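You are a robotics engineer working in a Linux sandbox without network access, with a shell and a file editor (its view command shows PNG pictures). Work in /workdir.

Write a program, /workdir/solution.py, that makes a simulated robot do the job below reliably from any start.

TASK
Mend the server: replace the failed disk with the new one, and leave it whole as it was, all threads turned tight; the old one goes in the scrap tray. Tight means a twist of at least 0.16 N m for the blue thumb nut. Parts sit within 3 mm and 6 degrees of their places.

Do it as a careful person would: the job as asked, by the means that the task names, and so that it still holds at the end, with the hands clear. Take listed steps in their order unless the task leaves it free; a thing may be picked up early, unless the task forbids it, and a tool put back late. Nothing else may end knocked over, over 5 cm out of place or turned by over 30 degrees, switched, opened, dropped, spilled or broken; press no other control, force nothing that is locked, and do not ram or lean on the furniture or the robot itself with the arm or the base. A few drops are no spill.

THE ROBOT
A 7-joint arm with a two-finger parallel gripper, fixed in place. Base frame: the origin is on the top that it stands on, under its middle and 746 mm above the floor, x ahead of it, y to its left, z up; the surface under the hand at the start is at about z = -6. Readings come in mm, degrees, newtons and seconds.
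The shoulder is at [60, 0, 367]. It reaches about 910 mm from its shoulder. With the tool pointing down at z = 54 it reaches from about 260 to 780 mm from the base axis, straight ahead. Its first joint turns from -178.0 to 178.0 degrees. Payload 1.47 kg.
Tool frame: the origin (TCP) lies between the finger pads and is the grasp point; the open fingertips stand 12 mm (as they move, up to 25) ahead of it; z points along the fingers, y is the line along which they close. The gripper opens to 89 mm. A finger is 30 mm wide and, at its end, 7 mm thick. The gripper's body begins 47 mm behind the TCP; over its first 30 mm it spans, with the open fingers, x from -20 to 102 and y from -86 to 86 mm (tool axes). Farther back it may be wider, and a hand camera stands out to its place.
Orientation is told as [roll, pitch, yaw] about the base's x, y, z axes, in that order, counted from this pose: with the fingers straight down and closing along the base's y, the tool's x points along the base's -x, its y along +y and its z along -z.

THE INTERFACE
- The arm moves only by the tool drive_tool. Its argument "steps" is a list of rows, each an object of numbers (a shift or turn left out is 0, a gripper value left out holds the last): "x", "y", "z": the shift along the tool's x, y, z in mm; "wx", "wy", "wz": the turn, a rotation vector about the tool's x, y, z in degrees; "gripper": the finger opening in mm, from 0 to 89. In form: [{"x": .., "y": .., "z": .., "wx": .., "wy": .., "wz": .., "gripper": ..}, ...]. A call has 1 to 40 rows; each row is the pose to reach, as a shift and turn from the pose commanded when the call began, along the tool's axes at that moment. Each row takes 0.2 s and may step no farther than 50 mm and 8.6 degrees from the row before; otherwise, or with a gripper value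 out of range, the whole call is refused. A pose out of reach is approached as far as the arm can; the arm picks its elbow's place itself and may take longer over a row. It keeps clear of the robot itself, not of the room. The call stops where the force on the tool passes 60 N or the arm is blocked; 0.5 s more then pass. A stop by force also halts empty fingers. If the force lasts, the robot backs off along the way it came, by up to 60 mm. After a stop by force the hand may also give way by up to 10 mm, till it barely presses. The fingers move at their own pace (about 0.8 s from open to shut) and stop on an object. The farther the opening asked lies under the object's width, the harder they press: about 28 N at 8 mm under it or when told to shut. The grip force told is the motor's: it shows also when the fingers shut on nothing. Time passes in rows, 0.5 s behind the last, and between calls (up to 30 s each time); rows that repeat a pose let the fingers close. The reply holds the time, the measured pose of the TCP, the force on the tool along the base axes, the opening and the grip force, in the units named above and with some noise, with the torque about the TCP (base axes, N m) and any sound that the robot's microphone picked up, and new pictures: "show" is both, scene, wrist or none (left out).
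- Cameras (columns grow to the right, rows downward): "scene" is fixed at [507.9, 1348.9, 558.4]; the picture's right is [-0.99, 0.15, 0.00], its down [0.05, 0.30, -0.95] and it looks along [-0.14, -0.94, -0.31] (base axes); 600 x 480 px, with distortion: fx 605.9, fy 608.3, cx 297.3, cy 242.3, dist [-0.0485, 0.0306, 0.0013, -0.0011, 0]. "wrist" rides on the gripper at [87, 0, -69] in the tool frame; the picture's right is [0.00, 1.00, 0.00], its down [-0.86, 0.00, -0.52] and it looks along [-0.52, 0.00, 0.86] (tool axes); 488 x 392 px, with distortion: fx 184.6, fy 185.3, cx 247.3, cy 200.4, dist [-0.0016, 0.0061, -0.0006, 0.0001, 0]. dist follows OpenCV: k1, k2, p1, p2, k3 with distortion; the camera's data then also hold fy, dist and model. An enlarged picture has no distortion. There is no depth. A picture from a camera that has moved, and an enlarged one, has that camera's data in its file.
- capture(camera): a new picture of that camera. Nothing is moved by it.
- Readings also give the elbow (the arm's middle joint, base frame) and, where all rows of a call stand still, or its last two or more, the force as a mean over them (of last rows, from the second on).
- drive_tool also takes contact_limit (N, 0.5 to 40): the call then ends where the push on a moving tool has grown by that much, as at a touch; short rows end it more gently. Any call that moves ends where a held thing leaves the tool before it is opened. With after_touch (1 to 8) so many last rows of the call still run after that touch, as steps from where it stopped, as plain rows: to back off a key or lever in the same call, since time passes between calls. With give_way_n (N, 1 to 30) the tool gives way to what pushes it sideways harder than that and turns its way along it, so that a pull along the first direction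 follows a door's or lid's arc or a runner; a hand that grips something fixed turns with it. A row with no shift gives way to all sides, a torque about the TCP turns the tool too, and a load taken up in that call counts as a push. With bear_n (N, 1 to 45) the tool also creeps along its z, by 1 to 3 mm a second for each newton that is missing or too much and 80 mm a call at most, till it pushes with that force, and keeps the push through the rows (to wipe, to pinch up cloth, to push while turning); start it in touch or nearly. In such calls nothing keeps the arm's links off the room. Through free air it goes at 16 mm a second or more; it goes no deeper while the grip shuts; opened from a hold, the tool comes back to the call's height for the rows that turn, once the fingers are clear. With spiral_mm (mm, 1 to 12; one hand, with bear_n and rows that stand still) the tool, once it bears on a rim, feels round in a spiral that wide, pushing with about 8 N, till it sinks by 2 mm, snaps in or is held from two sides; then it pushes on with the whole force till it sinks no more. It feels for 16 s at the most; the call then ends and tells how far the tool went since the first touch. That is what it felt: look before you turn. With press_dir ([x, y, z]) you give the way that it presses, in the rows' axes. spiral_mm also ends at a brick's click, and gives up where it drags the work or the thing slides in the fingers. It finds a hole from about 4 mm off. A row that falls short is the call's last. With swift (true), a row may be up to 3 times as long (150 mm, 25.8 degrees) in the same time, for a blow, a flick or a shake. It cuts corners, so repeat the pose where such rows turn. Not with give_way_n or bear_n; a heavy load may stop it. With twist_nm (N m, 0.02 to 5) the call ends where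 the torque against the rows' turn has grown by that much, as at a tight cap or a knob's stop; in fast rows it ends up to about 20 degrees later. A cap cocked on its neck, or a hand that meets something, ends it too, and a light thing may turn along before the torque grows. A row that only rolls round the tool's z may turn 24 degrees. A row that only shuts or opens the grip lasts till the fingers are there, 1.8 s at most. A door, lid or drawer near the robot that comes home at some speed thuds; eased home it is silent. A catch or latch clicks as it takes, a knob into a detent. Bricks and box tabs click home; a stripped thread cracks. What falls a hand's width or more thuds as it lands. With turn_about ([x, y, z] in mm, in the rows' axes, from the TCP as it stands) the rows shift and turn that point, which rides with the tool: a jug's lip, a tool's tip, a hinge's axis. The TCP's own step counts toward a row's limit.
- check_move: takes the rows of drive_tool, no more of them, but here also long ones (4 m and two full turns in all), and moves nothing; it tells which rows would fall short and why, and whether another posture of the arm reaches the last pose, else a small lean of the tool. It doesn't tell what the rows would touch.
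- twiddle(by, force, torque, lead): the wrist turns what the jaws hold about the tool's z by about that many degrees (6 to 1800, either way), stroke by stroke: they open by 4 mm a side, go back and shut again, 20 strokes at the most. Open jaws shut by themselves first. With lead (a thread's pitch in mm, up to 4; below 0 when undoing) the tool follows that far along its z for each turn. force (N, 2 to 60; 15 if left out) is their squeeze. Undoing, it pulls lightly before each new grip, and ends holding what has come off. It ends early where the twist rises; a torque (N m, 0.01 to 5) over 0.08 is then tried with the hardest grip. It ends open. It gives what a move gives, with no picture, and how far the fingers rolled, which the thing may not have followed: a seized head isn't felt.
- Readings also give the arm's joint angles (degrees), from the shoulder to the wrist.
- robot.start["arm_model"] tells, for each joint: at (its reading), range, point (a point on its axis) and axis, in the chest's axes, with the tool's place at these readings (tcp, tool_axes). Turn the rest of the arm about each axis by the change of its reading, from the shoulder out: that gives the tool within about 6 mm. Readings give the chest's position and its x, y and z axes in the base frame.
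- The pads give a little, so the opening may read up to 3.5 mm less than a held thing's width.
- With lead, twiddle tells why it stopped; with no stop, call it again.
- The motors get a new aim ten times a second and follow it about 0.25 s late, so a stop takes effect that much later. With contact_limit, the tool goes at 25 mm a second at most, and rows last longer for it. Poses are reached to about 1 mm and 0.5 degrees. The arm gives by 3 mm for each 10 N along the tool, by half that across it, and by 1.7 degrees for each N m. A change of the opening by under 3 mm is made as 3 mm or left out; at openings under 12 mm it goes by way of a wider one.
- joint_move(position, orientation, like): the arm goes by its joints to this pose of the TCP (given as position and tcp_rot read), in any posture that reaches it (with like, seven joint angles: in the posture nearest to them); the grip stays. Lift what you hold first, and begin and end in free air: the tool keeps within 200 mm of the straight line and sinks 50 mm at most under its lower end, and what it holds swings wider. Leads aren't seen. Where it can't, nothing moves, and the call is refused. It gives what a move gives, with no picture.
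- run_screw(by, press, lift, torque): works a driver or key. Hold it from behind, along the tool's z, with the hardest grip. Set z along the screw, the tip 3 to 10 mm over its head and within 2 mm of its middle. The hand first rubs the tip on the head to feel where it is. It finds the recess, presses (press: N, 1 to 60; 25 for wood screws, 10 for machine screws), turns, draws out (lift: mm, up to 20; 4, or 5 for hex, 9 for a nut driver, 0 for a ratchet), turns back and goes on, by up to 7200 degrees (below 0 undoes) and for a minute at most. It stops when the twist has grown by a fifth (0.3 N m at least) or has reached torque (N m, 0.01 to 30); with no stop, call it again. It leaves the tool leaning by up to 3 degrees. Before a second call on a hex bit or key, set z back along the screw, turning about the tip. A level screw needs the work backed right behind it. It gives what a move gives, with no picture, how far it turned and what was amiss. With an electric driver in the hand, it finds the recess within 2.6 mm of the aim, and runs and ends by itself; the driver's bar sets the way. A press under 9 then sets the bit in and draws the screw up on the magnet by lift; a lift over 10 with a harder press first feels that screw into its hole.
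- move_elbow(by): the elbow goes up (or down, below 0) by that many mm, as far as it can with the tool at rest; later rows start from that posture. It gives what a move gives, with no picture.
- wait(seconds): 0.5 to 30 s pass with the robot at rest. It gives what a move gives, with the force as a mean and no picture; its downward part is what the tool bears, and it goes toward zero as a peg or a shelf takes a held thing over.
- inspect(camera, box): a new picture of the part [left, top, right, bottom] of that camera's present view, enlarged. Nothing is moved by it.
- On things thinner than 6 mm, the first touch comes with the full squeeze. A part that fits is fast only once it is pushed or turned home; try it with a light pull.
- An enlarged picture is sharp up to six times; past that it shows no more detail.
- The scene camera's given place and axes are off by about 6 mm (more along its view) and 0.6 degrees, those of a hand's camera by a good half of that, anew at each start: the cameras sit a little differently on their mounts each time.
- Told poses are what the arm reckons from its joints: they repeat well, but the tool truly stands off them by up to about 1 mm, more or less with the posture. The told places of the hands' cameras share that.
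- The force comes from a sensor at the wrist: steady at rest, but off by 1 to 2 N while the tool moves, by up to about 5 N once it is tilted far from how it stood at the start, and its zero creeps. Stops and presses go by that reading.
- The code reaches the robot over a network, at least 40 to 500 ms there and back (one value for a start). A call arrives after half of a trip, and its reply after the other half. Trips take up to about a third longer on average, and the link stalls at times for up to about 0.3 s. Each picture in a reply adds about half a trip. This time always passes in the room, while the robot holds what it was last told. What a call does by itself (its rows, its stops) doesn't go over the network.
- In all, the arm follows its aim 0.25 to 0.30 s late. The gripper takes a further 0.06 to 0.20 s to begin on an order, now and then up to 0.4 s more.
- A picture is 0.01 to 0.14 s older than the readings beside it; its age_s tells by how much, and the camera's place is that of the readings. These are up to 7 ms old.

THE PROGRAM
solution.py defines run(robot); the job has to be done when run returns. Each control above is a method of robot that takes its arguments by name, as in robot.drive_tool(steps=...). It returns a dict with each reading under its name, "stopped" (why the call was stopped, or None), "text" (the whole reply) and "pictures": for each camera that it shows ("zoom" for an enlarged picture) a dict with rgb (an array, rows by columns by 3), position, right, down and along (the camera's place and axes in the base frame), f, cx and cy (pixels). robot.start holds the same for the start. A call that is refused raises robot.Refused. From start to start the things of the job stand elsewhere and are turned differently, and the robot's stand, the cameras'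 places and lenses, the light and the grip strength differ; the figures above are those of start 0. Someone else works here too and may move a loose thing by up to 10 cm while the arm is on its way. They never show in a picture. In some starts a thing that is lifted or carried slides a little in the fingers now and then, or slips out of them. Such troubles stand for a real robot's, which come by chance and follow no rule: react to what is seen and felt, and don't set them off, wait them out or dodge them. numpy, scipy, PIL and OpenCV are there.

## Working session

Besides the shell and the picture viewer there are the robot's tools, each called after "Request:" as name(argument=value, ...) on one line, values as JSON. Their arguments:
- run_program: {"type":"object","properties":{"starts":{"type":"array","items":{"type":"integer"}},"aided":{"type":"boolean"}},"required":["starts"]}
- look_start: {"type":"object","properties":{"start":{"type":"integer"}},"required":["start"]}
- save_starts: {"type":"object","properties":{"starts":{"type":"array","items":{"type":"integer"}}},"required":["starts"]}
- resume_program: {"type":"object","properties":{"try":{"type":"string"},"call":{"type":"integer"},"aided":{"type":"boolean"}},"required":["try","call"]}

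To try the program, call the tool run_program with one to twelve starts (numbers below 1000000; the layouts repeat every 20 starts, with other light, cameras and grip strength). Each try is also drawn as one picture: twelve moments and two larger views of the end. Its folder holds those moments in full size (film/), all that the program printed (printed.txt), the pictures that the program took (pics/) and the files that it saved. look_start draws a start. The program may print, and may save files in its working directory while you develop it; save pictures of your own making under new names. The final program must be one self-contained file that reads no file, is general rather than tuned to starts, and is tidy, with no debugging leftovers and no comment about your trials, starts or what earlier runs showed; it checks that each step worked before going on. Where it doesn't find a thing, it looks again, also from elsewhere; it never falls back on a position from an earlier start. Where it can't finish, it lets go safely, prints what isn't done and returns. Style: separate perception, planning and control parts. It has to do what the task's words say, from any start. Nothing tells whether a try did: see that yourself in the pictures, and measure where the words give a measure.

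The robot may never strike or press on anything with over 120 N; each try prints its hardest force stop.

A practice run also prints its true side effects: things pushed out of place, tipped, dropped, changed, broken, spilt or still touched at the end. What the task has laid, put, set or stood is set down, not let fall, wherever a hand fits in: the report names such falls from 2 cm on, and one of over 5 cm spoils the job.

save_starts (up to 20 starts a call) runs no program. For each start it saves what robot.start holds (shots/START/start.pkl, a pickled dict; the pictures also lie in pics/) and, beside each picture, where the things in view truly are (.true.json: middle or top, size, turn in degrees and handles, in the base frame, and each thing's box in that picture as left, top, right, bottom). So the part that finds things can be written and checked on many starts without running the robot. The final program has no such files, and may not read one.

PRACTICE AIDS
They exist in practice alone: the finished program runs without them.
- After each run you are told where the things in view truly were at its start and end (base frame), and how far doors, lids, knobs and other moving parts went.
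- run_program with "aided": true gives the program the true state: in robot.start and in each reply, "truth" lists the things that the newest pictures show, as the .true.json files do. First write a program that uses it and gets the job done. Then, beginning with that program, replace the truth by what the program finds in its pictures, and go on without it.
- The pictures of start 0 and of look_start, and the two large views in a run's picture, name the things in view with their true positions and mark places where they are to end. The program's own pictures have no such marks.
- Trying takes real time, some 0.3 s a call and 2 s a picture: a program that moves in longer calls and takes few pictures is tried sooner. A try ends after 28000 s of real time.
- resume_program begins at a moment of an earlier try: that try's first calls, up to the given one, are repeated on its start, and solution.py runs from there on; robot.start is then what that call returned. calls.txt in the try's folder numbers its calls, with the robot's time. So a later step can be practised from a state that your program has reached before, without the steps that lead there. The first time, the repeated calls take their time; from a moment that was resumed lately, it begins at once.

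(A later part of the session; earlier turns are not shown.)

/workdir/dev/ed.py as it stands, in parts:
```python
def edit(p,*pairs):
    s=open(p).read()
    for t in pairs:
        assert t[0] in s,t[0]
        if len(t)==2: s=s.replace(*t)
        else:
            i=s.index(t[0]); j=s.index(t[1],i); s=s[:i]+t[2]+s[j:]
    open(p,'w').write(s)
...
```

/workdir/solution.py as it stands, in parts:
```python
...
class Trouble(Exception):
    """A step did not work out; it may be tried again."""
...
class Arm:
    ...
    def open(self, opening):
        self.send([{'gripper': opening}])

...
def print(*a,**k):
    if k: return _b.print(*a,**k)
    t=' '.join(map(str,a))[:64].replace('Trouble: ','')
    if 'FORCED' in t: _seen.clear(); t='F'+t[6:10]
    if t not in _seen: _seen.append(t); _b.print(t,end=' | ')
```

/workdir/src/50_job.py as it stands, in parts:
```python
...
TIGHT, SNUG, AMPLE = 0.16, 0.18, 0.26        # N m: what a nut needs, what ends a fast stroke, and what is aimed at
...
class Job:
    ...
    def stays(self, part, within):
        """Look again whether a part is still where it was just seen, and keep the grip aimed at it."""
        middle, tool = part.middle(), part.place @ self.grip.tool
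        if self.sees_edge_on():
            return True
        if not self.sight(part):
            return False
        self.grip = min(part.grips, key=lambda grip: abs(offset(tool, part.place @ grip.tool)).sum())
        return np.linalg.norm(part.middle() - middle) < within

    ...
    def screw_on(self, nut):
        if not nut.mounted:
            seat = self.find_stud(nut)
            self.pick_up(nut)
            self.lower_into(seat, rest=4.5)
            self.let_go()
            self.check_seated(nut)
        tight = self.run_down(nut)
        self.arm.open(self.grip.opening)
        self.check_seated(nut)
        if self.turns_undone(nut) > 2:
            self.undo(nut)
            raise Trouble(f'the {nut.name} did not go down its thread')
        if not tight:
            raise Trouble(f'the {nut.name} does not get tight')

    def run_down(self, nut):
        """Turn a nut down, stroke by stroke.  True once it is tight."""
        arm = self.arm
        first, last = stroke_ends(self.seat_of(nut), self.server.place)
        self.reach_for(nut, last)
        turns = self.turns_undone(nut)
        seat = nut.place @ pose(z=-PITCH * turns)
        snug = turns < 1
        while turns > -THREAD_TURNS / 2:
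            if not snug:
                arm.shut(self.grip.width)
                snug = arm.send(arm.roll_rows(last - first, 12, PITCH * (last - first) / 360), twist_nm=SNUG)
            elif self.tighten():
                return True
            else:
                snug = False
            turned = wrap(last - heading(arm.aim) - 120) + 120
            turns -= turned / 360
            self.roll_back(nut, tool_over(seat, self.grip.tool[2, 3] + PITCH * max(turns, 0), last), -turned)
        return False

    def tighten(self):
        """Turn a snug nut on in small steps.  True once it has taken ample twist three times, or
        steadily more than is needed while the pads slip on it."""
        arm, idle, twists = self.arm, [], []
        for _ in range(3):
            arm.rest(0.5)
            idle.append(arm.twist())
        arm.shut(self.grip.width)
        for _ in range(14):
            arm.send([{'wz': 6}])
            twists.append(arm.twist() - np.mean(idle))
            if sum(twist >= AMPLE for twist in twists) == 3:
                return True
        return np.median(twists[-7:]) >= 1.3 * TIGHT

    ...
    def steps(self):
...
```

```bash
cd /workdir; cat dev/f.sh; ls runs/048_start6 | head -20; grep -n "!!" runs/048_start6/log.txt | cut -c1-200; tail -60 runs/048_start6/log.txt | cut -c1-220
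```

```text
#!/bin/bash
# f.sh RUN LINES : compact moves with joints
sed -n "$2p" /workdir/runs/$1/log.txt | grep -v " > \|check every" | uniq -f3 | sed 's/{[^}]*}//g; s/F \[.*\] Tz [^ ]*//; s/\.[0-9]*//g; s/ d \[.*//; s/  */ /g' | cut -c1-130; echo
calls.txt
film
film.png
fits.pkl
hunts.pkl
log.txt
pics
printed.txt
solution.py
v001.png
v002.png
v003.png
v004.png
v005.png
v006.png
v007.png
v008.png
v009.png
v010.png
v011.png
190:  291.7  !! park Trouble('stopped in row 26: the held thing left the tool')
191:  291.7  !! take_off Trouble('stopped in row 26: the held thing left the tool')
377:  511.4  !! scrap Trouble('FORCED failed disk')
432:  603.4  !! fit_new_disk Trouble('FORCED new disk')
459:  665.9  !! reach_for Trouble('the arm fell short of its aim')
460:  665.9  !! pick_up Trouble('the arm fell short of its aim')
461:  665.9  !! retrieve Trouble('the arm fell short of its aim')
462:  665.9  !! recover Trouble('the arm fell short of its aim')
488:  675.4  !! make_room Trouble('there is no way to grip the new disk')
489:  675.4  !! reach_for Trouble('there is no way to grip the new disk')
490:  675.4  !! pick_up Trouble('there is no way to grip the new disk')
491:  675.4  !! retrieve Trouble('there is no way to grip the new disk')
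492:  675.4  !! recover Trouble('there is no way to grip the new disk')
515:  687.5  !! make_room Trouble('there is no way to grip the new disk')
516:  687.5  !! reach_for Trouble('there is no way to grip the new disk')
517:  687.5  !! pick_up Trouble('there is no way to grip the new disk')
518:  687.5  !! fit_new_disk Trouble('there is no way to grip the new disk')
543:  701.0  !! make_room Trouble('there is no way to grip the new disk')
544:  701.0  !! reach_for Trouble('there is no way to grip the new disk')
545:  701.0  !! pick_up Trouble('there is no way to grip the new disk')
546:  701.0  !! retrieve Trouble('there is no way to grip the new disk')
547:  701.0  !! recover Trouble('there is no way to grip the new disk')
572:  715.2  !! make_room Trouble('there is no way to grip the new disk')
573:  715.2  !! reach_for Trouble('there is no way to grip the new disk')
574:  715.2  !! pick_up Trouble('there is no way to grip the new disk')
575:  715.2  !! retrieve Trouble('there is no way to grip the new disk')
576:  715.2  !! recover Trouble('there is no way to grip the new disk')
599:  727.5  !! make_room Trouble('there is no way to grip the new disk')
600:  727.5  !! reach_for Trouble('there is no way to grip the new disk')
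601:  727.5  !! pick_up Trouble('there is no way to grip the new disk')
602:  727.5  !! fit_new_disk Trouble('there is no way to grip the new disk')
627:  740.7  !! make_room Trouble('there is no way to grip the new disk')
628:  740.7  !! reach_for Trouble('there is no way to grip the new disk')
629:  740.7  !! pick_up Trouble('there is no way to grip the new disk')
630:  740.7  !! retrieve Trouble('there is no way to grip the new disk')
631:  740.7  !! recover Trouble('there is no way to grip the new disk')
656:  755.0  !! make_room Trouble('there is no way to grip the new disk')
657:  755.0  !! reach_for Trouble('there is no way to grip the new disk')
658:  755.0  !! pick_up Trouble('there is no way to grip the new disk')
659:  755.0  !! retrieve Trouble('there is no way to grip the new disk')
660:  755.0  !! recover Trouble('there is no way to grip the new disk')
  737.5     send 1 {'gripper': 87.5}  -> [-147.1   65.8  213.5   -0.9  179.8] F [0.1, -0.1, 0.1] Tz 0.02 g 87.7 j -9 -27 0 162 0 44 -11  
  739.4     send 6 {'z': -30.0} {'contact_limit': 10} -> [-146.5   66.1  243.2   -0.9  179.7] F [0.0, -0.2, -0.4] Tz 0.03 g 87.7 j -9 -31 0 160 0 51 -11  
  739.4  > retrieve new disk
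  739.4  > find new disk
  740.7     send 3 {'y': 0.4, 'z': 30.0}  -> [-146.9   66.   212.8   -0.9  179.7] F [-0.1, -0.1, 0.4] Tz 0.03 g 79.5 j -9 -27 0 163 0 44 -11  
  740.7     locate_among v093 new disk sup 0.83 at [-172.8   17.5   21.5   89.8   90.2] d [ 0.01  0.04  0.06 -0.    0.   -0.01] 1.1s
  740.7  > pick_up new disk
  740.7  > reach_for new disk
  740.7  > find new disk
  740.7     locate_among v094 new disk sup 0.81 at [-172.4   17.5   21.4   89.9   90.1] d [-0.29  0.21  0.05  0.09  0.23 -0.18] 1.1s
  740.7   GRIP new disk None [-172.4   17.5   21.4   89.9   90.1]
  740.7  > make_room new disk
  740.7 check every row is in reach
  740.7   GRIP first thumb nut w24.5 plain at [ 0.  0. 26.] z [-0. -0. -1.] x [ 0.87 -0.5   0.  ] [-141.7 -110.7    0.9    0.1    0.2]
  740.7 check every row is in reach
  740.7   GRIP second thumb nut w24.5 plain at [ 0.  0. 26.] z [ 0. -0. -1.] x [0. 1. 0.] [169.3  25.2   0.2   0.1   0.2]
  740.7 check every row is in reach
  740.7   GRIP hood w14 plain at [ 0.  0. 90.] z [ 0.  0. -1.] x [-1.  0.  0.] [177.5 -71.    0.3 179.9   0.2]
  740.7 check every row is in reach
  740.7   GRIP fan deck w48 plain at [ 0.  0. 25.] z [ 0. -0. -1.] x [1. 0. 0.] [ -1.4 192.3  -6.    0.1   0.1]
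  740.7 check every row is in reach
  740.7   GRIP clamp bar w24 plain at [ 0.  0. 26.] z [ 0. -0. -1.] x [1. 0. 0.] [224.9  72.3  -0.3  -0.1   0.1]
  740.7   GRIP new disk None [-172.4   17.5   21.4   89.9   90.1]
  740.7  !! make_room Trouble('there is no way to grip the new disk')
  740.7  !! reach_for Trouble('there is no way to grip the new disk')
  740.7  !! pick_up Trouble('there is no way to grip the new disk')
  740.7  !! retrieve Trouble('there is no way to grip the new disk')
  740.7  !! recover Trouble('there is no way to grip the new disk')
  740.7  > recover
  751.8     send 1 {'gripper': 87.5}  -> [-147.2   65.7  212.9   -0.9  179.8] F [-0.1, -0.2, 0.2] Tz 0.02 g 87.7 j -9 -27 0 163 0 44 -11  
  753.7     send 6 {'z': -30.0} {'contact_limit': 10} -> [-147.1   65.7  243.1   -0.9  179.7] F [0.3, -0.1, -0.2] Tz 0.02 g 87.7 j -9 -31 0 160 0 51 -11  
  753.7  > retrieve new disk
  753.7  > find new disk
  755.0     send 3 {'z': 30.0, 'wz': -0.4}  -> [-146.8   66.   212.8   -0.4  179.7] F [-0.2, -0.2, 0.2] Tz 0.02 g 79.5 j -9 -27 0 162 0 44 -11  
  755.0     locate_among v095 new disk sup 0.77 at [-172.6   17.5   21.5   89.8   90.2] d [ 0.16 -0.15 -0.09 -0.1  -0.2   0.18] 0.6s
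  755.0  > pick_up new disk
  755.0  > reach_for new disk
  755.0  > find new disk
  755.0     locate_among v096 new disk sup 0.81 at [-172.7   17.5   21.5   89.8   90.2] d [ 0.01 -0.05  0.02  0.01 -0.06  0.04] 1.1s
  755.0   GRIP new disk None [-172.7   17.5   21.5   89.8   90.2]
  755.0  > make_room new disk
  755.0 check every row is in reach
  755.0   GRIP first thumb nut w24.5 plain at [ 0.  0. 26.] z [-0. -0. -1.] x [ 0.87 -0.5   0.  ] [-141.7 -110.7    0.9    0.1    0.2]
  755.0 check every row is in reach
  755.0   GRIP second thumb nut w24.5 plain at [ 0.  0. 26.] z [ 0. -0. -1.] x [0. 1. 0.] [169.3  25.2   0.2   0.1   0.2]
  755.0 check every row is in reach
  755.0   GRIP hood w14 plain at [ 0.  0. 90.] z [ 0.  0. -1.] x [-1.  0.  0.] [177.5 -71.    0.3 179.9   0.2]
  755.0 check every row is in reach
  755.0   GRIP fan deck w48 plain at [ 0.  0. 25.] z [ 0. -0. -1.] x [1. 0. 0.] [ -1.4 192.3  -6.    0.1   0.1]
  755.0 check every row is in reach
  755.0   GRIP clamp bar w24 plain at [ 0.  0. 26.] z [ 0. -0. -1.] x [1. 0. 0.] [224.9  72.3  -0.3  -0.1   0.1]
  755.0   GRIP new disk None [-172.7   17.5   21.5   89.8   90.2]
  755.0  !! make_room Trouble('there is no way to grip the new disk')
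  755.0  !! reach_for Trouble('there is no way to grip the new disk')
  755.0  !! pick_up Trouble('there is no way to grip the new disk')
  755.0  !! retrieve Trouble('there is no way to grip the new disk')
  755.0  !! recover Trouble('there is no way to grip the new disk')
  755.0  > withdraw
  764.2     send 3 {'z': -50.0}  -> [-146.9   66.   263.1   -0.4  179.7] F [-0.1, -0.2, -0.1] Tz 0.01 g 79.5 j -9 -34 0 158 0 56 -11  
  764.2 end
```

View /workdir/runs/048_start6/film.png

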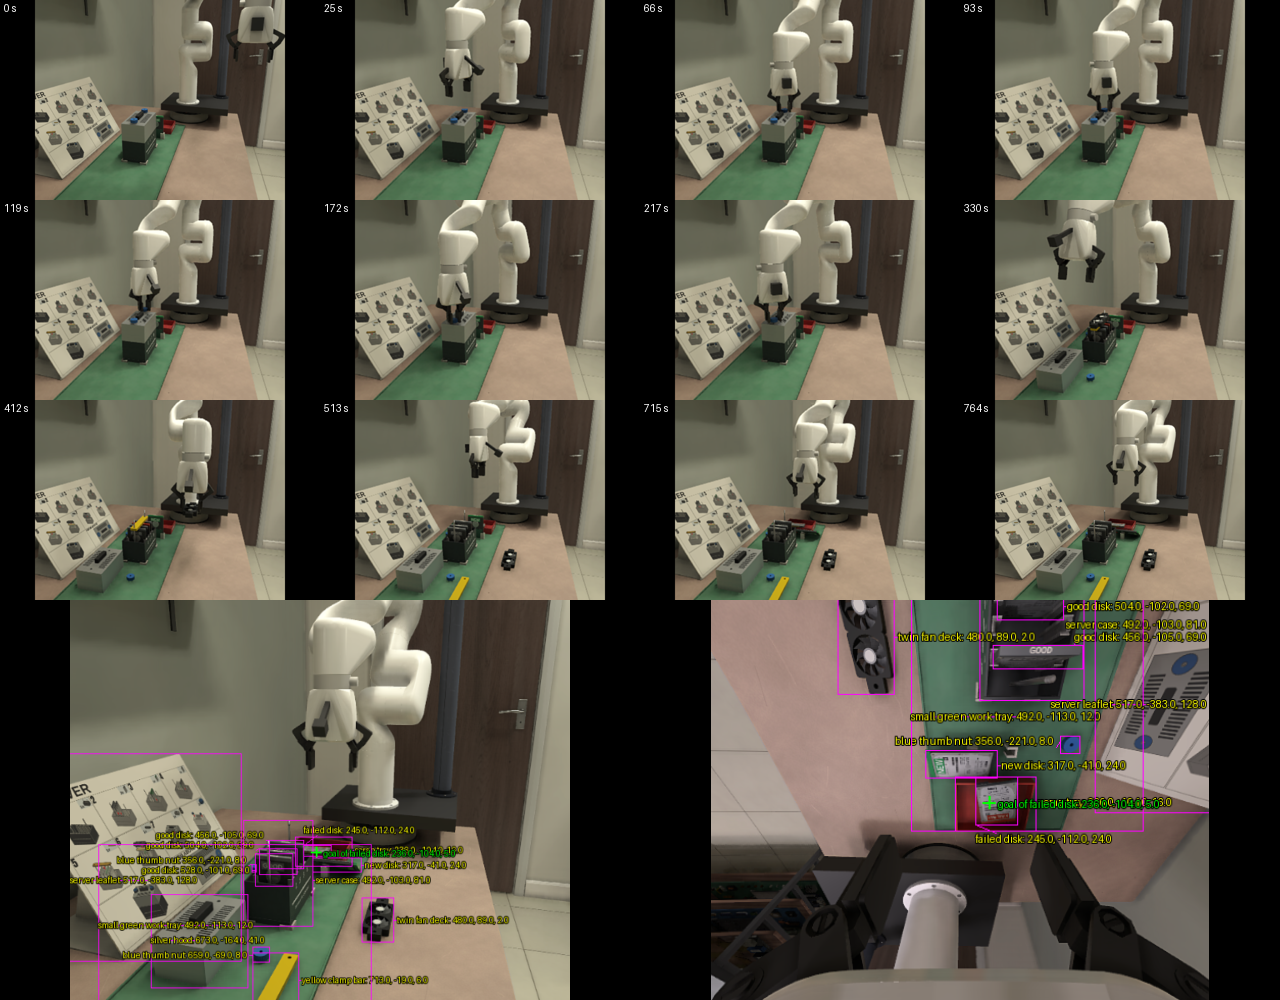

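```bash
cd /workdir; rm -rf /tmp/src_048; cp -r src /tmp/src_048; dev/build.sh final; md5sum solution.py; python3 -m pyflakes solution.py 2>&1 | head; awk 'length>120' solution.py | wc -l; grep -n "open(\|pickle\|imwrite\|truth\|debug\|start [0-9]\|trial" solution.py; tail -5 runs/048_start6/calls.txt | cut -c1-300; cat src/00_head.py; cat dev/sum.py
```

```text
2177 solution.py
4b9f9f20f6403e0e7e329f9441b669da  solution.py
python3.13: No module named pyflakes
0
1321:    def open(self, opening):
1823:        arm.open(self.grip.opening)
1979:        self.arm.open(self.grip.opening)
2073:        arm.open(76)
2119:            arm.open(min(arm.opening + 8, 89))
384 757.7 s check_move
385 758.0 s check_move
386 758.3 s check_move
387 758.5 s check_move
388 764.2 s drive_tool
"""Mend the server: open it, swap the failed disk for the new one, and close it again.

The file has five parts: geometry, the shapes of the things, perception, planning and
control.  Lengths are in mm and angles in degrees; a pose is a 4 x 4 matrix.
"""
from collections import namedtuple
from itertools import combinations, islice, product

import cv2
import numpy as np
from scipy.optimize import least_squares
from scipy.spatial.transform import Rotation


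class Trouble(Exception):
    """A step did not work out; it may be tried again."""


# ======================================================================================
# Geometry
# ======================================================================================

def pose(x=0.0, y=0.0, z=0.0, rx=0.0, ry=0.0, rz=0.0):
    """The pose with this shift and this rotation vector."""
    result = np.eye(4)
    result[:3, :3] = Rotation.from_rotvec([rx, ry, rz], degrees=True).as_matrix()
    result[:3, 3] = x, y, z
    return result


def poses(steps):
    """Many poses at once, from rows of a shift and a rotation vector."""
    result = np.tile(np.eye(4), (len(steps), 1, 1))
    result[:, :3, :3] = Rotation.from_rotvec(steps[:, 3:], degrees=True).as_matrix()
    result[:, :3, 3] = steps[:, :3]
    return result


def inverse(frame):
    return np.linalg.inv(frame)


def offset(frame, other):
    """Shift and rotation vector that lead from one pose to the other, in the first one's axes."""
    step = inverse(frame) @ other
    return np.r_[step[:3, 3], Rotation.from_matrix(step[:3, :3]).as_rotvec(degrees=True)]


def carry(frame, points):
    """Points given in a frame, in the axes that the frame is given in."""
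    return np.asarray(points, float) @ frame[:3, :3].T + frame[:3, 3]


def heading(frame):
    """Where the frame's x axis points, seen from above."""
    return np.degrees(np.arctan2(-frame[0, 1], frame[1, 1])) + (180 if frame[2, 2] < 0 else 0)


def bearing(vector):
    return np.degrees(np.arctan2(vector[1], vector[0]))


def lean(frame):
    """How far the frame's z axis is from pointing up."""
    return np.degrees(np.arccos(np.clip(frame[2, 2], -1, 1)))


def upright(frame):
    return pose(*frame[:3, 3], rz=heading(frame))


def raised(frame, by):
    return pose(z=by) @ frame


def wrap(angle, period=360.0):
    return (angle + period / 2) % period - period / 2


def unit(vectors):
    return vectors / (np.linalg.norm(vectors, axis=-1, keepdims=True) + 1e-12)


import sys,re,glob
for run in sorted(glob.glob(f'runs/{sys.argv[1]}*'),key=lambda r:int(r.split('start')[1])):
    L=open(run+'/log.txt').read().split('\n'); tq=[];on=False;weak=[];wig=[];tr=[];part='';snd=[];slide=[]
    for i,l in enumerate(L):
        m=re.search(r'> (?:grasp|pick_up) (.*)',l)
        if m: part=m.group(1)[:6]
        if '> tighten' in l: on=True; tq.append([])
        elif on and 'send' in l:
            if "'gripper': 33" in l or 'send 1 ' not in l: on=False
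            elif 'wz' in l: tq[-1].append(round(100*float(re.search(r"Tz (\S+)",l).group(1))))
        m=re.search(r'locate\w* v(\d+) (.*) sup (\S+)',l)
        if m and float(m.group(3))<0.78: weak.append(f'v{int(m.group(1))}:{m.group(2)[:6]}={m.group(3)}')
        if 'locate_held' in l:
            d=[float(x) for x in re.search(r' d \[(.*)\]',l).group(1).split()]
            if max(map(abs,d))>2.5: slide.append(f"v{int(m.group(1))}:{part}{[round(x) for x in d]}".replace(' ',''))
        if 'WIGGLE' in l: wig.append(part)
        if '!!' in l and '!!' not in L[i-1]: tr.append(f"L{i+1} {l.split()[0]}s {l.split('!!')[1][:100]} ({part})")
        if 'send' in l and re.search('thud|crack|pop|snap|click',l): snd.append(re.search('thud|crack|pop|snap|click',l).group(0)+':'+part[:3])
    print('==',run[5:],'untwist',sum('UNTWIST' in l for l in L),'wig',*wig,'| snd',*snd)
    print('   tq',*[f'{len(t)}:{t[-3:]}'.replace(' ','') for t in tq],'| weak',*weak[:14],'| slide' if slide else '',*slide)
    for t in tr[:8]: print('   ',t)
```

```bash
cd /workdir; cat > /tmp/e.py <<'EOF'
exec(open('/workdir/dev/ed.py').read())
edit(J,
("        tight = self.run_down(nut)\n","        twist = self.run_down(nut)\n"),
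("""        if not tight:
            raise Trouble(f'the {nut.name} does not get tight')
""","""        if twist < TIGHT:
            raise Trouble(f'the {nut.name} does not get tight')
        print(f'The {nut.name} is tight: it took {twist:.2f} N m.')
"""),
('''"""Turn a nut down, stroke by stroke.  True once it is tight."""''','''"""Turn a nut down, stroke by stroke.  The twist that it took once tight, else 0."""'''),
("""            elif self.tighten():
                return True
            else:
                snug = False
""","""            else:
                twist, snug = self.tighten(), False
                if twist >= 1.3 * TIGHT:
                    return twist
"""),
("""PITCH * max(turns, 0), last), -turned)
        return False
""","""PITCH * max(turns, 0), last), -turned)
        return 0.0
"""),
('''"""Turn a snug nut on in small steps.  True once it has taken ample twist three times, or
        steadily more than is needed while the pads slip on it."""''','''"""Turn a snug nut on in small steps.  The ample twist that it has taken three times, or else
        the steady twist that it takes while the pads slip on it."""'''),
("""== 3:
                return True
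        return np.median(twists[-7:]) >= 1.3 * TIGHT
""","""== 3:
                return sorted(twists)[-3]
        return np.median(twists[-7:])
"""))
EOF
python3 /tmp/e.py; diff /tmp/src_048/50_job.py src/50_job.py; dev/build.sh final; md5sum solution.py; awk 'length>120' solution.py | wc -l
```

```text
602c602
<         tight = self.run_down(nut)
---
>         twist = self.run_down(nut)
608c608
<         if not tight:
---
>         if twist < TIGHT:
609a610
>         print(f'The {nut.name} is tight: it took {twist:.2f} N m.')
612c613
<         """Turn a nut down, stroke by stroke.  True once it is tight."""
---
>         """Turn a nut down, stroke by stroke.  The twist that it took once tight, else 0."""
623,624d623
<             elif self.tighten():
<                 return True
626c625,627
<                 snug = False
---
>                 twist, snug = self.tighten(), False
>                 if twist >= 1.3 * TIGHT:
>                     return twist
630c631
<         return False
---
>         return 0.0
633,634c634,635
<         """Turn a snug nut on in small steps.  True once it has taken ample twist three times, or
<         steadily more than is needed while the pads slip on it."""
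---
>         """Turn a snug nut on in small steps.  The ample twist that it has taken three times, or else
>         the steady twist that it takes while the pads slip on it."""
644,645c645,646
<                 return True
<         return np.median(twists[-7:]) >= 1.3 * TIGHT
---
>                 return sorted(twists)[-3]
>         return np.median(twists[-7:])
2178 solution.py
5ea1ab146e44f2b96ad8c8b5755d789b  solution.py
0
```

```bash
cd /workdir; cat src/10_shapes.py | head -150
```

```text
# ======================================================================================
# Shapes: what the things look like.  Each has its origin under its middle, z up.
# ======================================================================================

# How the colour (r, g, b) changes on crossing an edge inward.
ANY = (0.0, 0.0, 0.0)
LIGHTER = (0.58, 0.58, 0.58)
DARKER = (-0.58, -0.58, -0.58)


class Shape:
    """Edges, coloured spots and solids of a thing, in its own frame."""

    def __init__(self, period=180, aliases=()):
        self.period = period                 # its outline is the same after this turn (0: round)
        self.aliases = aliases               # moves after which it looks much the same
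        self.edges = np.zeros((0, 12))       # point, direction, inward direction, colour change
        self.spots = []                      # (colour, points)
        self.marks = []                      # rows of points on a bright mark and on its ground
        self.solids = []                     # (low corner, high corner, is an upright cylinder)
        self.posts = []                      # cylinders whose outline shows: x, y, radius, z0, z1

    def add(self, points, along, inward, change):
        columns = np.broadcast_arrays(points, along, inward, change)
        self.edges = np.vstack([self.edges, np.hstack(columns)])

    def line(self, start, end, inward=(0, 0, 0), change=ANY, step=3.0):
        start, end = np.array(start, float), np.array(end, float)
        count = max(1, int(np.linalg.norm(end - start) / step))
        shares = (np.arange(count)[:, None] + 0.5) / count
        self.add(start + shares * (end - start), unit(end - start), inward, change)

    def rectangle(self, x, y, z, length, width, change=ANY, step=3.0):
        a, b = length / 2, width / 2
        for side in (-1, 1):
            self.line((x - a, y + side * b, z), (x + a, y + side * b, z), (0, -side, 0), change, step)
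            self.line((x + side * a, y - b, z), (x + side * a, y + b, z), (-side, 0, 0), change, step)

    def ring(self, x, y, z, radius, change=ANY, count=24):
        angle = np.arange(count) * 2 * np.pi / count
        out = np.c_[np.cos(angle), np.sin(angle), 0 * angle]
        self.add((x, y, z) + radius * out, np.cross((0, 0, 1), out), -out, change)

    def paint(self, colour, xs, ys, zs):
        self.spots.append((colour, np.array(list(product(xs, ys, zs)), float)))

    def box(self, x, y, length, width, z0, z1):
        low, high = (x - length / 2, y - width / 2, z0), (x + length / 2, y + width / 2, z1)
        self.solids.append((np.array(low), np.array(high), False))

    def walls(self, length, width, thickness, height):
        for side in (-1, 1):
            self.box(0, side * (width - thickness) / 2, length, thickness, 0, height)
            self.box(side * (length - thickness) / 2, 0, thickness, width, 0, height)

    def cylinder(self, x, y, radius, z0, z1):
        low, high = (x - radius, y - radius, z0), (x + radius, y + radius, z1)
        self.solids.append((np.array(low), np.array(high), True))

    def bounds(self):
        return (np.min([solid[0] for solid in self.solids], axis=0),
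                np.max([solid[1] for solid in self.solids], axis=0))

    def middle(self):
        return np.mean(self.bounds(), axis=0)

    def hull(self):
        """The box around the shape, as a shape."""
        shape = Shape()
        shape.solids = [(*self.bounds(), False)]
        return shape

    def edges_from(self, eye):
        """All edges, with the outlines of the cylinders as they show from this point."""
        outlines = Shape()
        for x, y, radius, z0, z1 in self.posts:
            toward = np.array([eye[0] - x, eye[1] - y, 0.0])
            near = radius / max(np.linalg.norm(toward), 1.01 * radius)
            for side in (-1, 1):
                out = near * unit(toward) + side * np.sqrt(1 - near ** 2) * np.cross((0, 0, 1), unit(toward))
                outlines.line((x, y, z0) + radius * out, (x, y, z1) + radius * out, step=1.5)
        return np.vstack([self.edges, outlines.edges])

    def hides(self, points, eye, margin):
        """Which points the solids, grown by the margin, hide from the eye."""
        ray = eye - points + 1e-9
        hidden = np.zeros(len(points), bool)
        for low, high, is_round in self.solids:
            ends = (low - margin - points) / ray, (high + margin - points) / ray
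            enter, leave = np.minimum(*ends).max(1).clip(0), np.maximum(*ends).min(1).clip(None, 1)
            if is_round:
                start, flat = points[:, :2] - (low + high)[:2] / 2, ray[:, :2]
                square = (flat ** 2).sum(1)
                middle = -(start * flat).sum(1) / square
                miss = ((start + middle[:, None] * flat) ** 2).sum(1)
                half = np.sqrt((((high[0] - low[0]) / 2 + margin) ** 2 - miss).clip(0) / square)
                enter, leave = np.maximum(enter, middle - half), np.minimum(leave, middle + half)
            hidden |= enter < leave
        return hidden


STUDS = (-58.0, 58.0)                        # along the server's x
SLOTS = (-36.0, -12.0, 12.0, 36.0)
STUD_TOP = 160.0
DISK_SEAT, BAR_SEAT, FAN_SEAT, HOOD_SEAT, NUT_SEAT = 14.0, 122.0, 132.0, 84.0, 148.0
NUT_HEIGHT, DISK_HEIGHT, MAT_HEIGHT = 14.0, 108.0, 6.0
FINGER_WIDTH = 30.0


def hood_shape():
    shape = Shape(aliases=[pose(x) for x in (-12, -6, 6, 12)])
    shape.walls(148, 86, 2, 64)
    shape.box(0, 0, 148, 86, 62, 64)
    shape.box(0, 0, 52, 14, 64, 81)
    shape.rectangle(0, 0, 64, 148, 86)
    shape.rectangle(0, 0, 0, 148, 86, step=5)
    for x, y in product((-74, 74), (-43, 43)):
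        shape.line((x, y, 0), (x, y, 64), step=5)
    for x, y in product(np.arange(-45, 46, 6), (-26, 26)):
        shape.rectangle(x, y, 64, 2.8, 20, DARKER, step=9)
    for x in STUDS:
        shape.ring(x, 0, 64, 3.25, DARKER, count=16)
    shape.paint('grey', (-68, -52, 52, 68), (-34, -22, 22, 34), [64])
    shape.paint('grey', (-50, 0, 50), (-20, 20), [0])
    return shape


def fan_shape():
    shape = Shape()
    shape.box(0, 0, 96, 48, 0, 14)
    shape.box(0, 0, 134, 24, 0, 14)
    for end, side, z in product((-1, 1), (-1, 1), (0, 14)):
        shape.line((end * 5, side * 24, z), (end * 43, side * 24, z))
        shape.line((end * 49, side * 12, z), (end * 65, side * 12, z))
        shape.line((end * 67, 0, z), (end * 67, side * 10, z), step=2)
    for end in (-1, 1):
        shape.ring(end * 24, 0, 14, 6.3, LIGHTER)
        shape.ring(end * 24, 0, 14, 8.45)
        for z in (0, 14):
            shape.ring(end * 24, 0, z, 21.85)
            shape.ring(end * 58, 0, z, 3.25, count=16)
        for side, way in product((-1, 1), repeat=2):     # the struts under the hub
            shape.line((end * 24 + 2 * way, 1.5 * side, 0), (end * 24 + 9 * way, 1.5 * side, 0),
                       (0, -side, 0), DARKER, step=2)
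            shape.line((end * 24 + 1.5 * side, 2 * way, 0), (end * 24 + 1.5 * side, 9 * way, 0),
                       (-side, 0, 0), DARKER, step=2)
    shape.paint('black', (-64, -50, 0, 50, 64), (-7, 7), (0, 14))
    shape.paint('black', (-36, -12, 12, 36), (-24, 24), [7])
    return shape
```

Request:
run_program(starts=[130,131,132,133,134,135,136,137,138,139,140,141], aided=false)

```text
start 130: the program ran to its end; ended at 960 s after 545 calls; force stops 0; side effects: none; picture: runs/049_start130/film.png
truly, at the start (base frame, mm): silver hood middle [497.0, -176.0, 124.0], turned -173.0 degrees; new disk middle [346.0, -174.0, 53.0], turned -173.0 degrees; blue thumb nut middle [555.0, -169.0, 155.0], turned -173.0 degrees; blue thumb nut middle [440.0, -183.0, 156.0], turned 119.0 degrees; scrap tray top [243.0, -197.0, 3.0], turned -173.0 degrees; server leaflet middle [439.0, -465.0, 126.0], turned -169.0 degrees; server case middle [497.0, -176.0, 79.0], turned -173.0 degrees; scrap tray middle [243.0, -197.0, 14.0], turned -173.0 degrees
truly, at the end (base frame, mm): silver hood middle [499.0, -177.0, 124.0], turned -173.0 degrees; blue thumb nut middle [555.0, -169.0, 155.0], turned 179.0 degrees; blue thumb nut middle [440.0, -183.0, 155.0], turned 126.0 degrees; failed disk middle [245.0, -204.0, 7.0], turned -108.0 degrees; scrap tray top [243.0, -197.0, 3.0], turned -173.0 degrees; server case middle [498.0, -176.0, 79.0], turned -173.0 degrees; small green work tray middle [499.0, -186.0, 10.0], turned -173.0 degrees; server leaflet middle [439.0, -465.0, 126.0], turned -169.0 degrees; scrap tray middle [243.0, -197.0, 14.0], turned -173.0 degrees
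The second thumb nut is tight: it took 0.30 N m.
The first thumb nut is tight: it took 0.32 N m.
The server is mended.

start 131: the program ran to its end; ended at 1122 s after 637 calls; force stops 0; side effects: none; picture: runs/049_start131/film.png
truly, at the start (base frame, mm): silver hood middle [416.0, -225.0, 123.0], turned -176.0 degrees; new disk middle [265.0, -216.0, 52.0], turned -176.0 degrees; blue thumb nut middle [474.0, -221.0, 154.0], turned -176.0 degrees; blue thumb nut middle [358.0, -230.0, 154.0], turned -176.0 degrees; scrap tray top [161.0, -234.0, 2.0], turned -176.0 degrees; server leaflet middle [463.0, -531.0, 125.0], turned -171.0 degrees
truly, at the end (base frame, mm): silver hood middle [416.0, -225.0, 122.0], turned -176.0 degrees; blue thumb nut middle [474.0, -220.0, 154.0], turned -134.0 degrees; blue thumb nut middle [358.0, -228.0, 154.0], turned -21.0 degrees; failed disk middle [161.0, -239.0, 6.0], turned -151.0 degrees; scrap tray top [161.0, -234.0, 2.0], turned -176.0 degrees; server case middle [416.0, -224.0, 78.0], turned -176.0 degrees; small green work tray middle [417.0, -235.0, 9.0], turned -176.0 degrees; server leaflet middle [463.0, -531.0, 125.0], turned -171.0 degrees; scrap tray middle [161.0, -234.0, 13.0], turned -176.0 degrees
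The second thumb nut is tight: it took 0.33 N m.
Trouble: stopped in row 7: the held thing left the tool.
The first thumb nut is tight: it took 0.29 N m.
The server is mended.

start 132: the program ran to its end; ended at 996 s after 573 calls; force stops 0; side effects: none; picture: runs/049_start132/film.png
truly, at the start (base frame, mm): silver hood middle [513.0, -73.0, 124.0], turned -172.0 degrees; new disk middle [361.0, -75.0, 54.0], turned -172.0 degrees; blue thumb nut middle [570.0, -65.0, 155.0], turned -50.0 degrees; blue thumb nut middle [455.0, -82.0, 156.0], turned 96.0 degrees; scrap tray top [259.0, -100.0, 4.0], turned -172.0 degrees
truly, at the end (base frame, mm): silver hood middle [512.0, -74.0, 124.0], turned -172.0 degrees; blue thumb nut middle [569.0, -65.0, 155.0], turned 10.0 degrees; blue thumb nut middle [455.0, -82.0, 155.0], turned 162.0 degrees; failed disk middle [259.0, -107.0, 7.0], turned -144.0 degrees; scrap tray top [259.0, -100.0, 4.0], turned -172.0 degrees; server case middle [512.0, -73.0, 80.0], turned -172.0 degrees; small green work tray middle [514.0, -83.0, 11.0], turned -172.0 degrees; server leaflet middle [558.0, -355.0, 126.0], turned -167.0 degrees; scrap tray middle [259.0, -100.0, 15.0], turned -172.0 degrees
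The second thumb nut is tight: it took 0.27 N m.
The first thumb nut is tight: it took 0.28 N m.
The server is mended.

start 133: the program ran to its end; ended at 980 s after 564 calls; force stops 0; side effects: none; picture: runs/049_start133/film.png
truly, at the start (base frame, mm): silver hood middle [357.0, 388.0, 130.0], turned 11.0 degrees; new disk middle [508.0, 397.0, 59.0], turned 11.0 degrees; blue thumb nut middle [300.0, 377.0, 162.0], turned 94.0 degrees; blue thumb nut middle [414.0, 399.0, 162.0], turned 152.0 degrees; scrap tray top [609.0, 427.0, 9.0], turned 11.0 degrees; server case middle [357.0, 388.0, 86.0], turned 11.0 degrees; small green work tray middle [355.0, 398.0, 16.0], turned 11.0 degrees; scrap tray middle [609.0, 427.0, 20.0], turned 11.0 degrees
truly, at the end (base frame, mm): silver hood middle [356.0, 388.0, 130.0], turned 12.0 degrees; blue thumb nut middle [300.0, 377.0, 161.0], turned -46.0 degrees; blue thumb nut middle [414.0, 399.0, 161.0], turned -77.0 degrees; failed disk middle [614.0, 420.0, 13.0], turned -54.0 degrees; scrap tray top [610.0, 428.0, 9.0], turned 11.0 degrees; server case middle [357.0, 388.0, 86.0], turned 11.0 degrees; small green work tray middle [355.0, 398.0, 16.0], turned 11.0 degrees; server leaflet middle [412.0, 702.0, 132.0], turned 9.0 degrees; scrap tray middle [610.0, 428.0, 20.0], turned 11.0 degrees
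The second thumb nut is tight: it took 0.40 N m.
The first thumb nut is tight: it took 0.29 N m.
The server is mended.

start 134: the program ran to its end; ended at 1112 s after 556 calls; force stops 0; side effects: none; picture: runs/049_start134/film.png
truly, at the start (base frame, mm): silver hood middle [304.0, 370.0, 125.0], turned 40.0 degrees; new disk middle [431.0, 451.0, 55.0], turned 40.0 degrees; blue thumb nut middle [259.0, 333.0, 157.0], turned 74.0 degrees; blue thumb nut middle [348.0, 408.0, 158.0], turned 31.0 degrees; scrap tray top [505.0, 527.0, 5.0], turned 40.0 degrees; server case middle [304.0, 370.0, 81.0], turned 40.0 degrees
truly, at the end (base frame, mm): silver hood middle [304.0, 369.0, 125.0], turned 40.0 degrees; blue thumb nut middle [259.0, 333.0, 156.0], turned 106.0 degrees; blue thumb nut middle [348.0, 407.0, 156.0], turned 60.0 degrees; failed disk middle [510.0, 521.0, 8.0], turned -54.0 degrees; scrap tray top [505.0, 526.0, 5.0], turned 40.0 degrees; server case middle [304.0, 370.0, 81.0], turned 40.0 degrees; small green work tray middle [297.0, 378.0, 12.0], turned 40.0 degrees; server leaflet middle [158.0, 597.0, 127.0], turned 39.0 degrees; scrap tray middle [505.0, 526.0, 16.0], turned 40.0 degrees
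The second thumb nut is tight: it took 0.31 N m.
The first thumb nut is tight: it took 0.30 N m.
The server is mended.

start 135: the program ran to its end; ended at 1073 s after 581 calls; force stops 0; side effects: none; picture: runs/049_start135/film.png
truly, at the start (base frame, mm): silver hood middle [520.0, -34.0, 127.0], turned -168.0 degrees; new disk middle [370.0, -47.0, 56.0], turned -168.0 degrees; blue thumb nut middle [577.0, -21.0, 158.0], turned -168.0 degrees; blue thumb nut middle [464.0, -47.0, 158.0], turned -62.0 degrees; scrap tray top [269.0, -79.0, 6.0], turned -168.0 degrees; server case middle [520.0, -34.0, 83.0], turned -168.0 degrees; small green work tray middle [522.0, -44.0, 13.0], turned -168.0 degrees; scrap tray middle [269.0, -79.0, 17.0], turned -168.0 degrees
truly, at the end (base frame, mm): silver hood middle [520.0, -34.0, 127.0], turned -167.0 degrees; blue thumb nut middle [577.0, -22.0, 158.0], turned -132.0 degrees; blue thumb nut middle [464.0, -46.0, 158.0], turned 20.0 degrees; failed disk middle [271.0, -86.0, 10.0], turned -103.0 degrees; scrap tray top [269.0, -79.0, 6.0], turned -168.0 degrees; server case middle [520.0, -34.0, 83.0], turned -168.0 degrees; small green work tray middle [522.0, -44.0, 13.0], turned -168.0 degrees; server leaflet middle [550.0, -343.0, 129.0], turned -163.0 degrees; scrap tray middle [269.0, -79.0, 17.0], turned -168.0 degrees
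The second thumb nut is tight: it took 0.30 N m.
The first thumb nut is tight: it took 0.40 N m.
The server is mended.

start 136: the program ran to its end; ended at 1059 s after 622 calls; force stops 0; side effects: none; picture: runs/049_start136/film.png
truly, at the start (base frame, mm): silver hood middle [480.0, -152.0, 127.0], turned 178.0 degrees; new disk middle [331.0, -126.0, 56.0], turned 178.0 degrees; blue thumb nut middle [538.0, -155.0, 158.0], turned 178.0 degrees; blue thumb nut middle [422.0, -150.0, 158.0], turned 178.0 degrees; server case middle [480.0, -152.0, 83.0], turned 178.0 degrees; small green work tray middle [479.0, -162.0, 13.0], turned 178.0 degrees
truly, at the end (base frame, mm): silver hood middle [479.0, -151.0, 127.0], turned 177.0 degrees; blue thumb nut middle [537.0, -155.0, 158.0], turned -140.0 degrees; blue thumb nut middle [421.0, -149.0, 158.0], turned -139.0 degrees; failed disk middle [224.0, -138.0, 10.0], turned -122.0 degrees; scrap tray top [225.0, -131.0, 6.0], turned 177.0 degrees; server case middle [479.0, -152.0, 83.0], turned 177.0 degrees; small green work tray middle [479.0, -163.0, 13.0], turned 177.0 degrees; server leaflet middle [515.0, -461.0, 129.0], turned -179.0 degrees; scrap tray middle [225.0, -131.0, 17.0], turned 177.0 degrees
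The second thumb nut is tight: it took 0.29 N m.
The first thumb nut is tight: it took 0.36 N m.
The server is mended.

start 137: the program ran to its end; ended at 993 s after 559 calls; force stops 0; side effects: none; picture: runs/049_start137/film.png
truly, at the start (base frame, mm): silver hood middle [420.0, -272.0, 127.0], turned 179.0 degrees; new disk middle [270.0, -250.0, 57.0], turned 179.0 degrees; blue thumb nut middle [478.0, -273.0, 159.0], turned 179.0 degrees; blue thumb nut middle [362.0, -271.0, 159.0], turned 179.0 degrees; scrap tray top [165.0, -259.0, 7.0], turned 179.0 degrees; server case middle [420.0, -272.0, 83.0], turned 179.0 degrees; small green work tray middle [420.0, -282.0, 14.0], turned 179.0 degrees; server leaflet middle [432.0, -585.0, 130.0], turned 176.0 degrees; scrap tray middle [165.0, -259.0, 18.0], turned 179.0 degrees
truly, at the end (base frame, mm): silver hood middle [421.0, -272.0, 127.0], turned 180.0 degrees; blue thumb nut middle [479.0, -272.0, 159.0], turned -126.0 degrees; blue thumb nut middle [363.0, -270.0, 159.0], turned -82.0 degrees; failed disk middle [166.0, -264.0, 11.0], turned -92.0 degrees; scrap tray top [165.0, -259.0, 7.0], turned 179.0 degrees; server case middle [421.0, -271.0, 83.0], turned 179.0 degrees; small green work tray middle [420.0, -282.0, 14.0], turned 179.0 degrees; server leaflet middle [432.0, -585.0, 130.0], turned 176.0 degrees; scrap tray middle [165.0, -259.0, 18.0], turned 179.0 degrees
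The second thumb nut is tight: it took 0.27 N m.
The first thumb nut is tight: it took 0.27 N m.
The server is mended.

start 138: the program ran to its end; ended at 1061 s after 554 calls; force stops 0; side effects: none; picture: runs/049_start138/film.png
truly, at the start (base frame, mm): silver hood middle [230.0, -405.0, 129.0], turned 135.0 degrees; new disk middle [139.0, -284.0, 58.0], turned 135.0 degrees; blue thumb nut middle [271.0, -446.0, 161.0], turned -167.0 degrees; blue thumb nut middle [190.0, -363.0, 161.0], turned -111.0 degrees; scrap tray top [59.0, -216.0, 8.0], turned 135.0 degrees; server case middle [230.0, -405.0, 84.0], turned 135.0 degrees; small green work tray middle [223.0, -412.0, 15.0], turned 135.0 degrees
truly, at the end (base frame, mm): silver hood middle [231.0, -406.0, 128.0], turned 134.0 degrees; blue thumb nut middle [272.0, -447.0, 160.0], turned 80.0 degrees; blue thumb nut middle [191.0, -363.0, 160.0], turned 95.0 degrees; failed disk middle [54.0, -222.0, 12.0], turned 163.0 degrees; scrap tray top [59.0, -216.0, 8.0], turned 135.0 degrees; server case middle [231.0, -405.0, 84.0], turned 134.0 degrees; small green work tray middle [223.0, -412.0, 15.0], turned 135.0 degrees; server leaflet middle [22.0, -616.0, 131.0], turned 141.0 degrees; scrap tray middle [59.0, -216.0, 19.0], turned 135.0 degrees
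The second thumb nut is tight: it took 0.29 N m.
The first thumb nut is tight: it took 0.27 N m.
The server is mended.

start 139: the program ran to its end; ended at 946 s after 547 calls; force stops 0; side effects: none; picture: runs/049_start139/film.png
truly, at the start (base frame, mm): silver hood middle [431.0, 185.0, 127.0], turned -122.0 degrees; new disk middle [335.0, 68.0, 56.0], turned -122.0 degrees; blue thumb nut middle [461.0, 235.0, 158.0], turned -122.0 degrees; blue thumb nut middle [400.0, 136.0, 158.0], turned -122.0 degrees; scrap tray top [288.0, -26.0, 6.0], turned -122.0 degrees; server case middle [431.0, 185.0, 82.0], turned -122.0 degrees; small green work tray middle [439.0, 180.0, 13.0], turned -122.0 degrees
truly, at the end (base frame, mm): silver hood middle [431.0, 185.0, 126.0], turned -121.0 degrees; blue thumb nut middle [461.0, 235.0, 158.0], turned -29.0 degrees; blue thumb nut middle [400.0, 136.0, 158.0], turned 5.0 degrees; failed disk middle [294.0, -29.0, 10.0], turned -60.0 degrees; scrap tray top [287.0, -26.0, 6.0], turned -122.0 degrees; server case middle [430.0, 186.0, 82.0], turned -122.0 degrees; small green work tray middle [439.0, 180.0, 13.0], turned -122.0 degrees; scrap tray middle [287.0, -26.0, 17.0], turned -122.0 degrees; server leaflet middle [748.0, 102.0, 129.0], turned -118.0 degrees
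The second thumb nut is tight: it took 0.28 N m.
The first thumb nut is tight: it took 0.27 N m.
The server is mended.

start 140: the program ran to its end; ended at 1037 s after 562 calls; force stops 0; side effects: none; picture: runs/049_start140/film.png
truly, at the start (base frame, mm): silver hood middle [389.0, 300.0, 124.0], turned -126.0 degrees; new disk middle [284.0, 191.0, 54.0], turned -126.0 degrees; blue thumb nut middle [423.0, 347.0, 157.0], turned 155.0 degrees; blue thumb nut middle [354.0, 253.0, 156.0], turned -91.0 degrees; scrap tray top [230.0, 100.0, 4.0], turned -126.0 degrees; server case middle [389.0, 300.0, 80.0], turned -126.0 degrees; small green work tray middle [397.0, 294.0, 11.0], turned -126.0 degrees; server leaflet middle [617.0, 139.0, 126.0], turned -128.0 degrees
truly, at the end (base frame, mm): silver hood middle [387.0, 301.0, 124.0], turned -126.0 degrees; blue thumb nut middle [422.0, 347.0, 155.0], turned -168.0 degrees; blue thumb nut middle [354.0, 253.0, 155.0], turned 149.0 degrees; failed disk middle [235.0, 95.0, 7.0], turned -62.0 degrees; scrap tray top [230.0, 100.0, 4.0], turned -126.0 degrees; server case middle [388.0, 300.0, 80.0], turned -126.0 degrees; small green work tray middle [396.0, 294.0, 11.0], turned -126.0 degrees; server leaflet middle [617.0, 139.0, 126.0], turned -128.0 degrees; scrap tray middle [230.0, 100.0, 15.0], turned -126.0 degrees
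The second thumb nut is tight: it took 0.29 N m.
The first thumb nut is tight: it took 0.29 N m.
The server is mended.

start 141: the program ran to its end; ended at 1113 s after 558 calls; force stops 0; side effects: none; picture: runs/049_start141/film.png
truly, at the start (base frame, mm): silver hood middle [400.0, -339.0, 122.0], turned -77.0 degrees; new disk middle [415.0, -489.0, 52.0], turned -77.0 degrees; blue thumb nut middle [386.0, -282.0, 154.0], turned -77.0 degrees; blue thumb nut middle [413.0, -395.0, 154.0], turned -77.0 degrees; scrap tray top [449.0, -589.0, 2.0], turned -77.0 degrees; server leaflet middle [668.0, -217.0, 124.0], turned -81.0 degrees; server case middle [400.0, -339.0, 78.0], turned -77.0 degrees
truly, at the end (base frame, mm): silver hood middle [399.0, -338.0, 122.0], turned -76.0 degrees; blue thumb nut middle [385.0, -282.0, 153.0], turned -151.0 degrees; blue thumb nut middle [412.0, -395.0, 153.0], turned -138.0 degrees; failed disk middle [441.0, -591.0, 5.0], turned -152.0 degrees; scrap tray top [449.0, -589.0, 2.0], turned -77.0 degrees; server case middle [398.0, -338.0, 78.0], turned -77.0 degrees; small green work tray middle [409.0, -336.0, 9.0], turned -77.0 degrees; server leaflet middle [668.0, -217.0, 124.0], turned -81.0 degrees; scrap tray middle [449.0, -589.0, 13.0], turned -77.0 degrees
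The second thumb nut is tight: it took 0.27 N m.
The first thumb nut is tight: it took 0.28 N m.
The server is mended.
```

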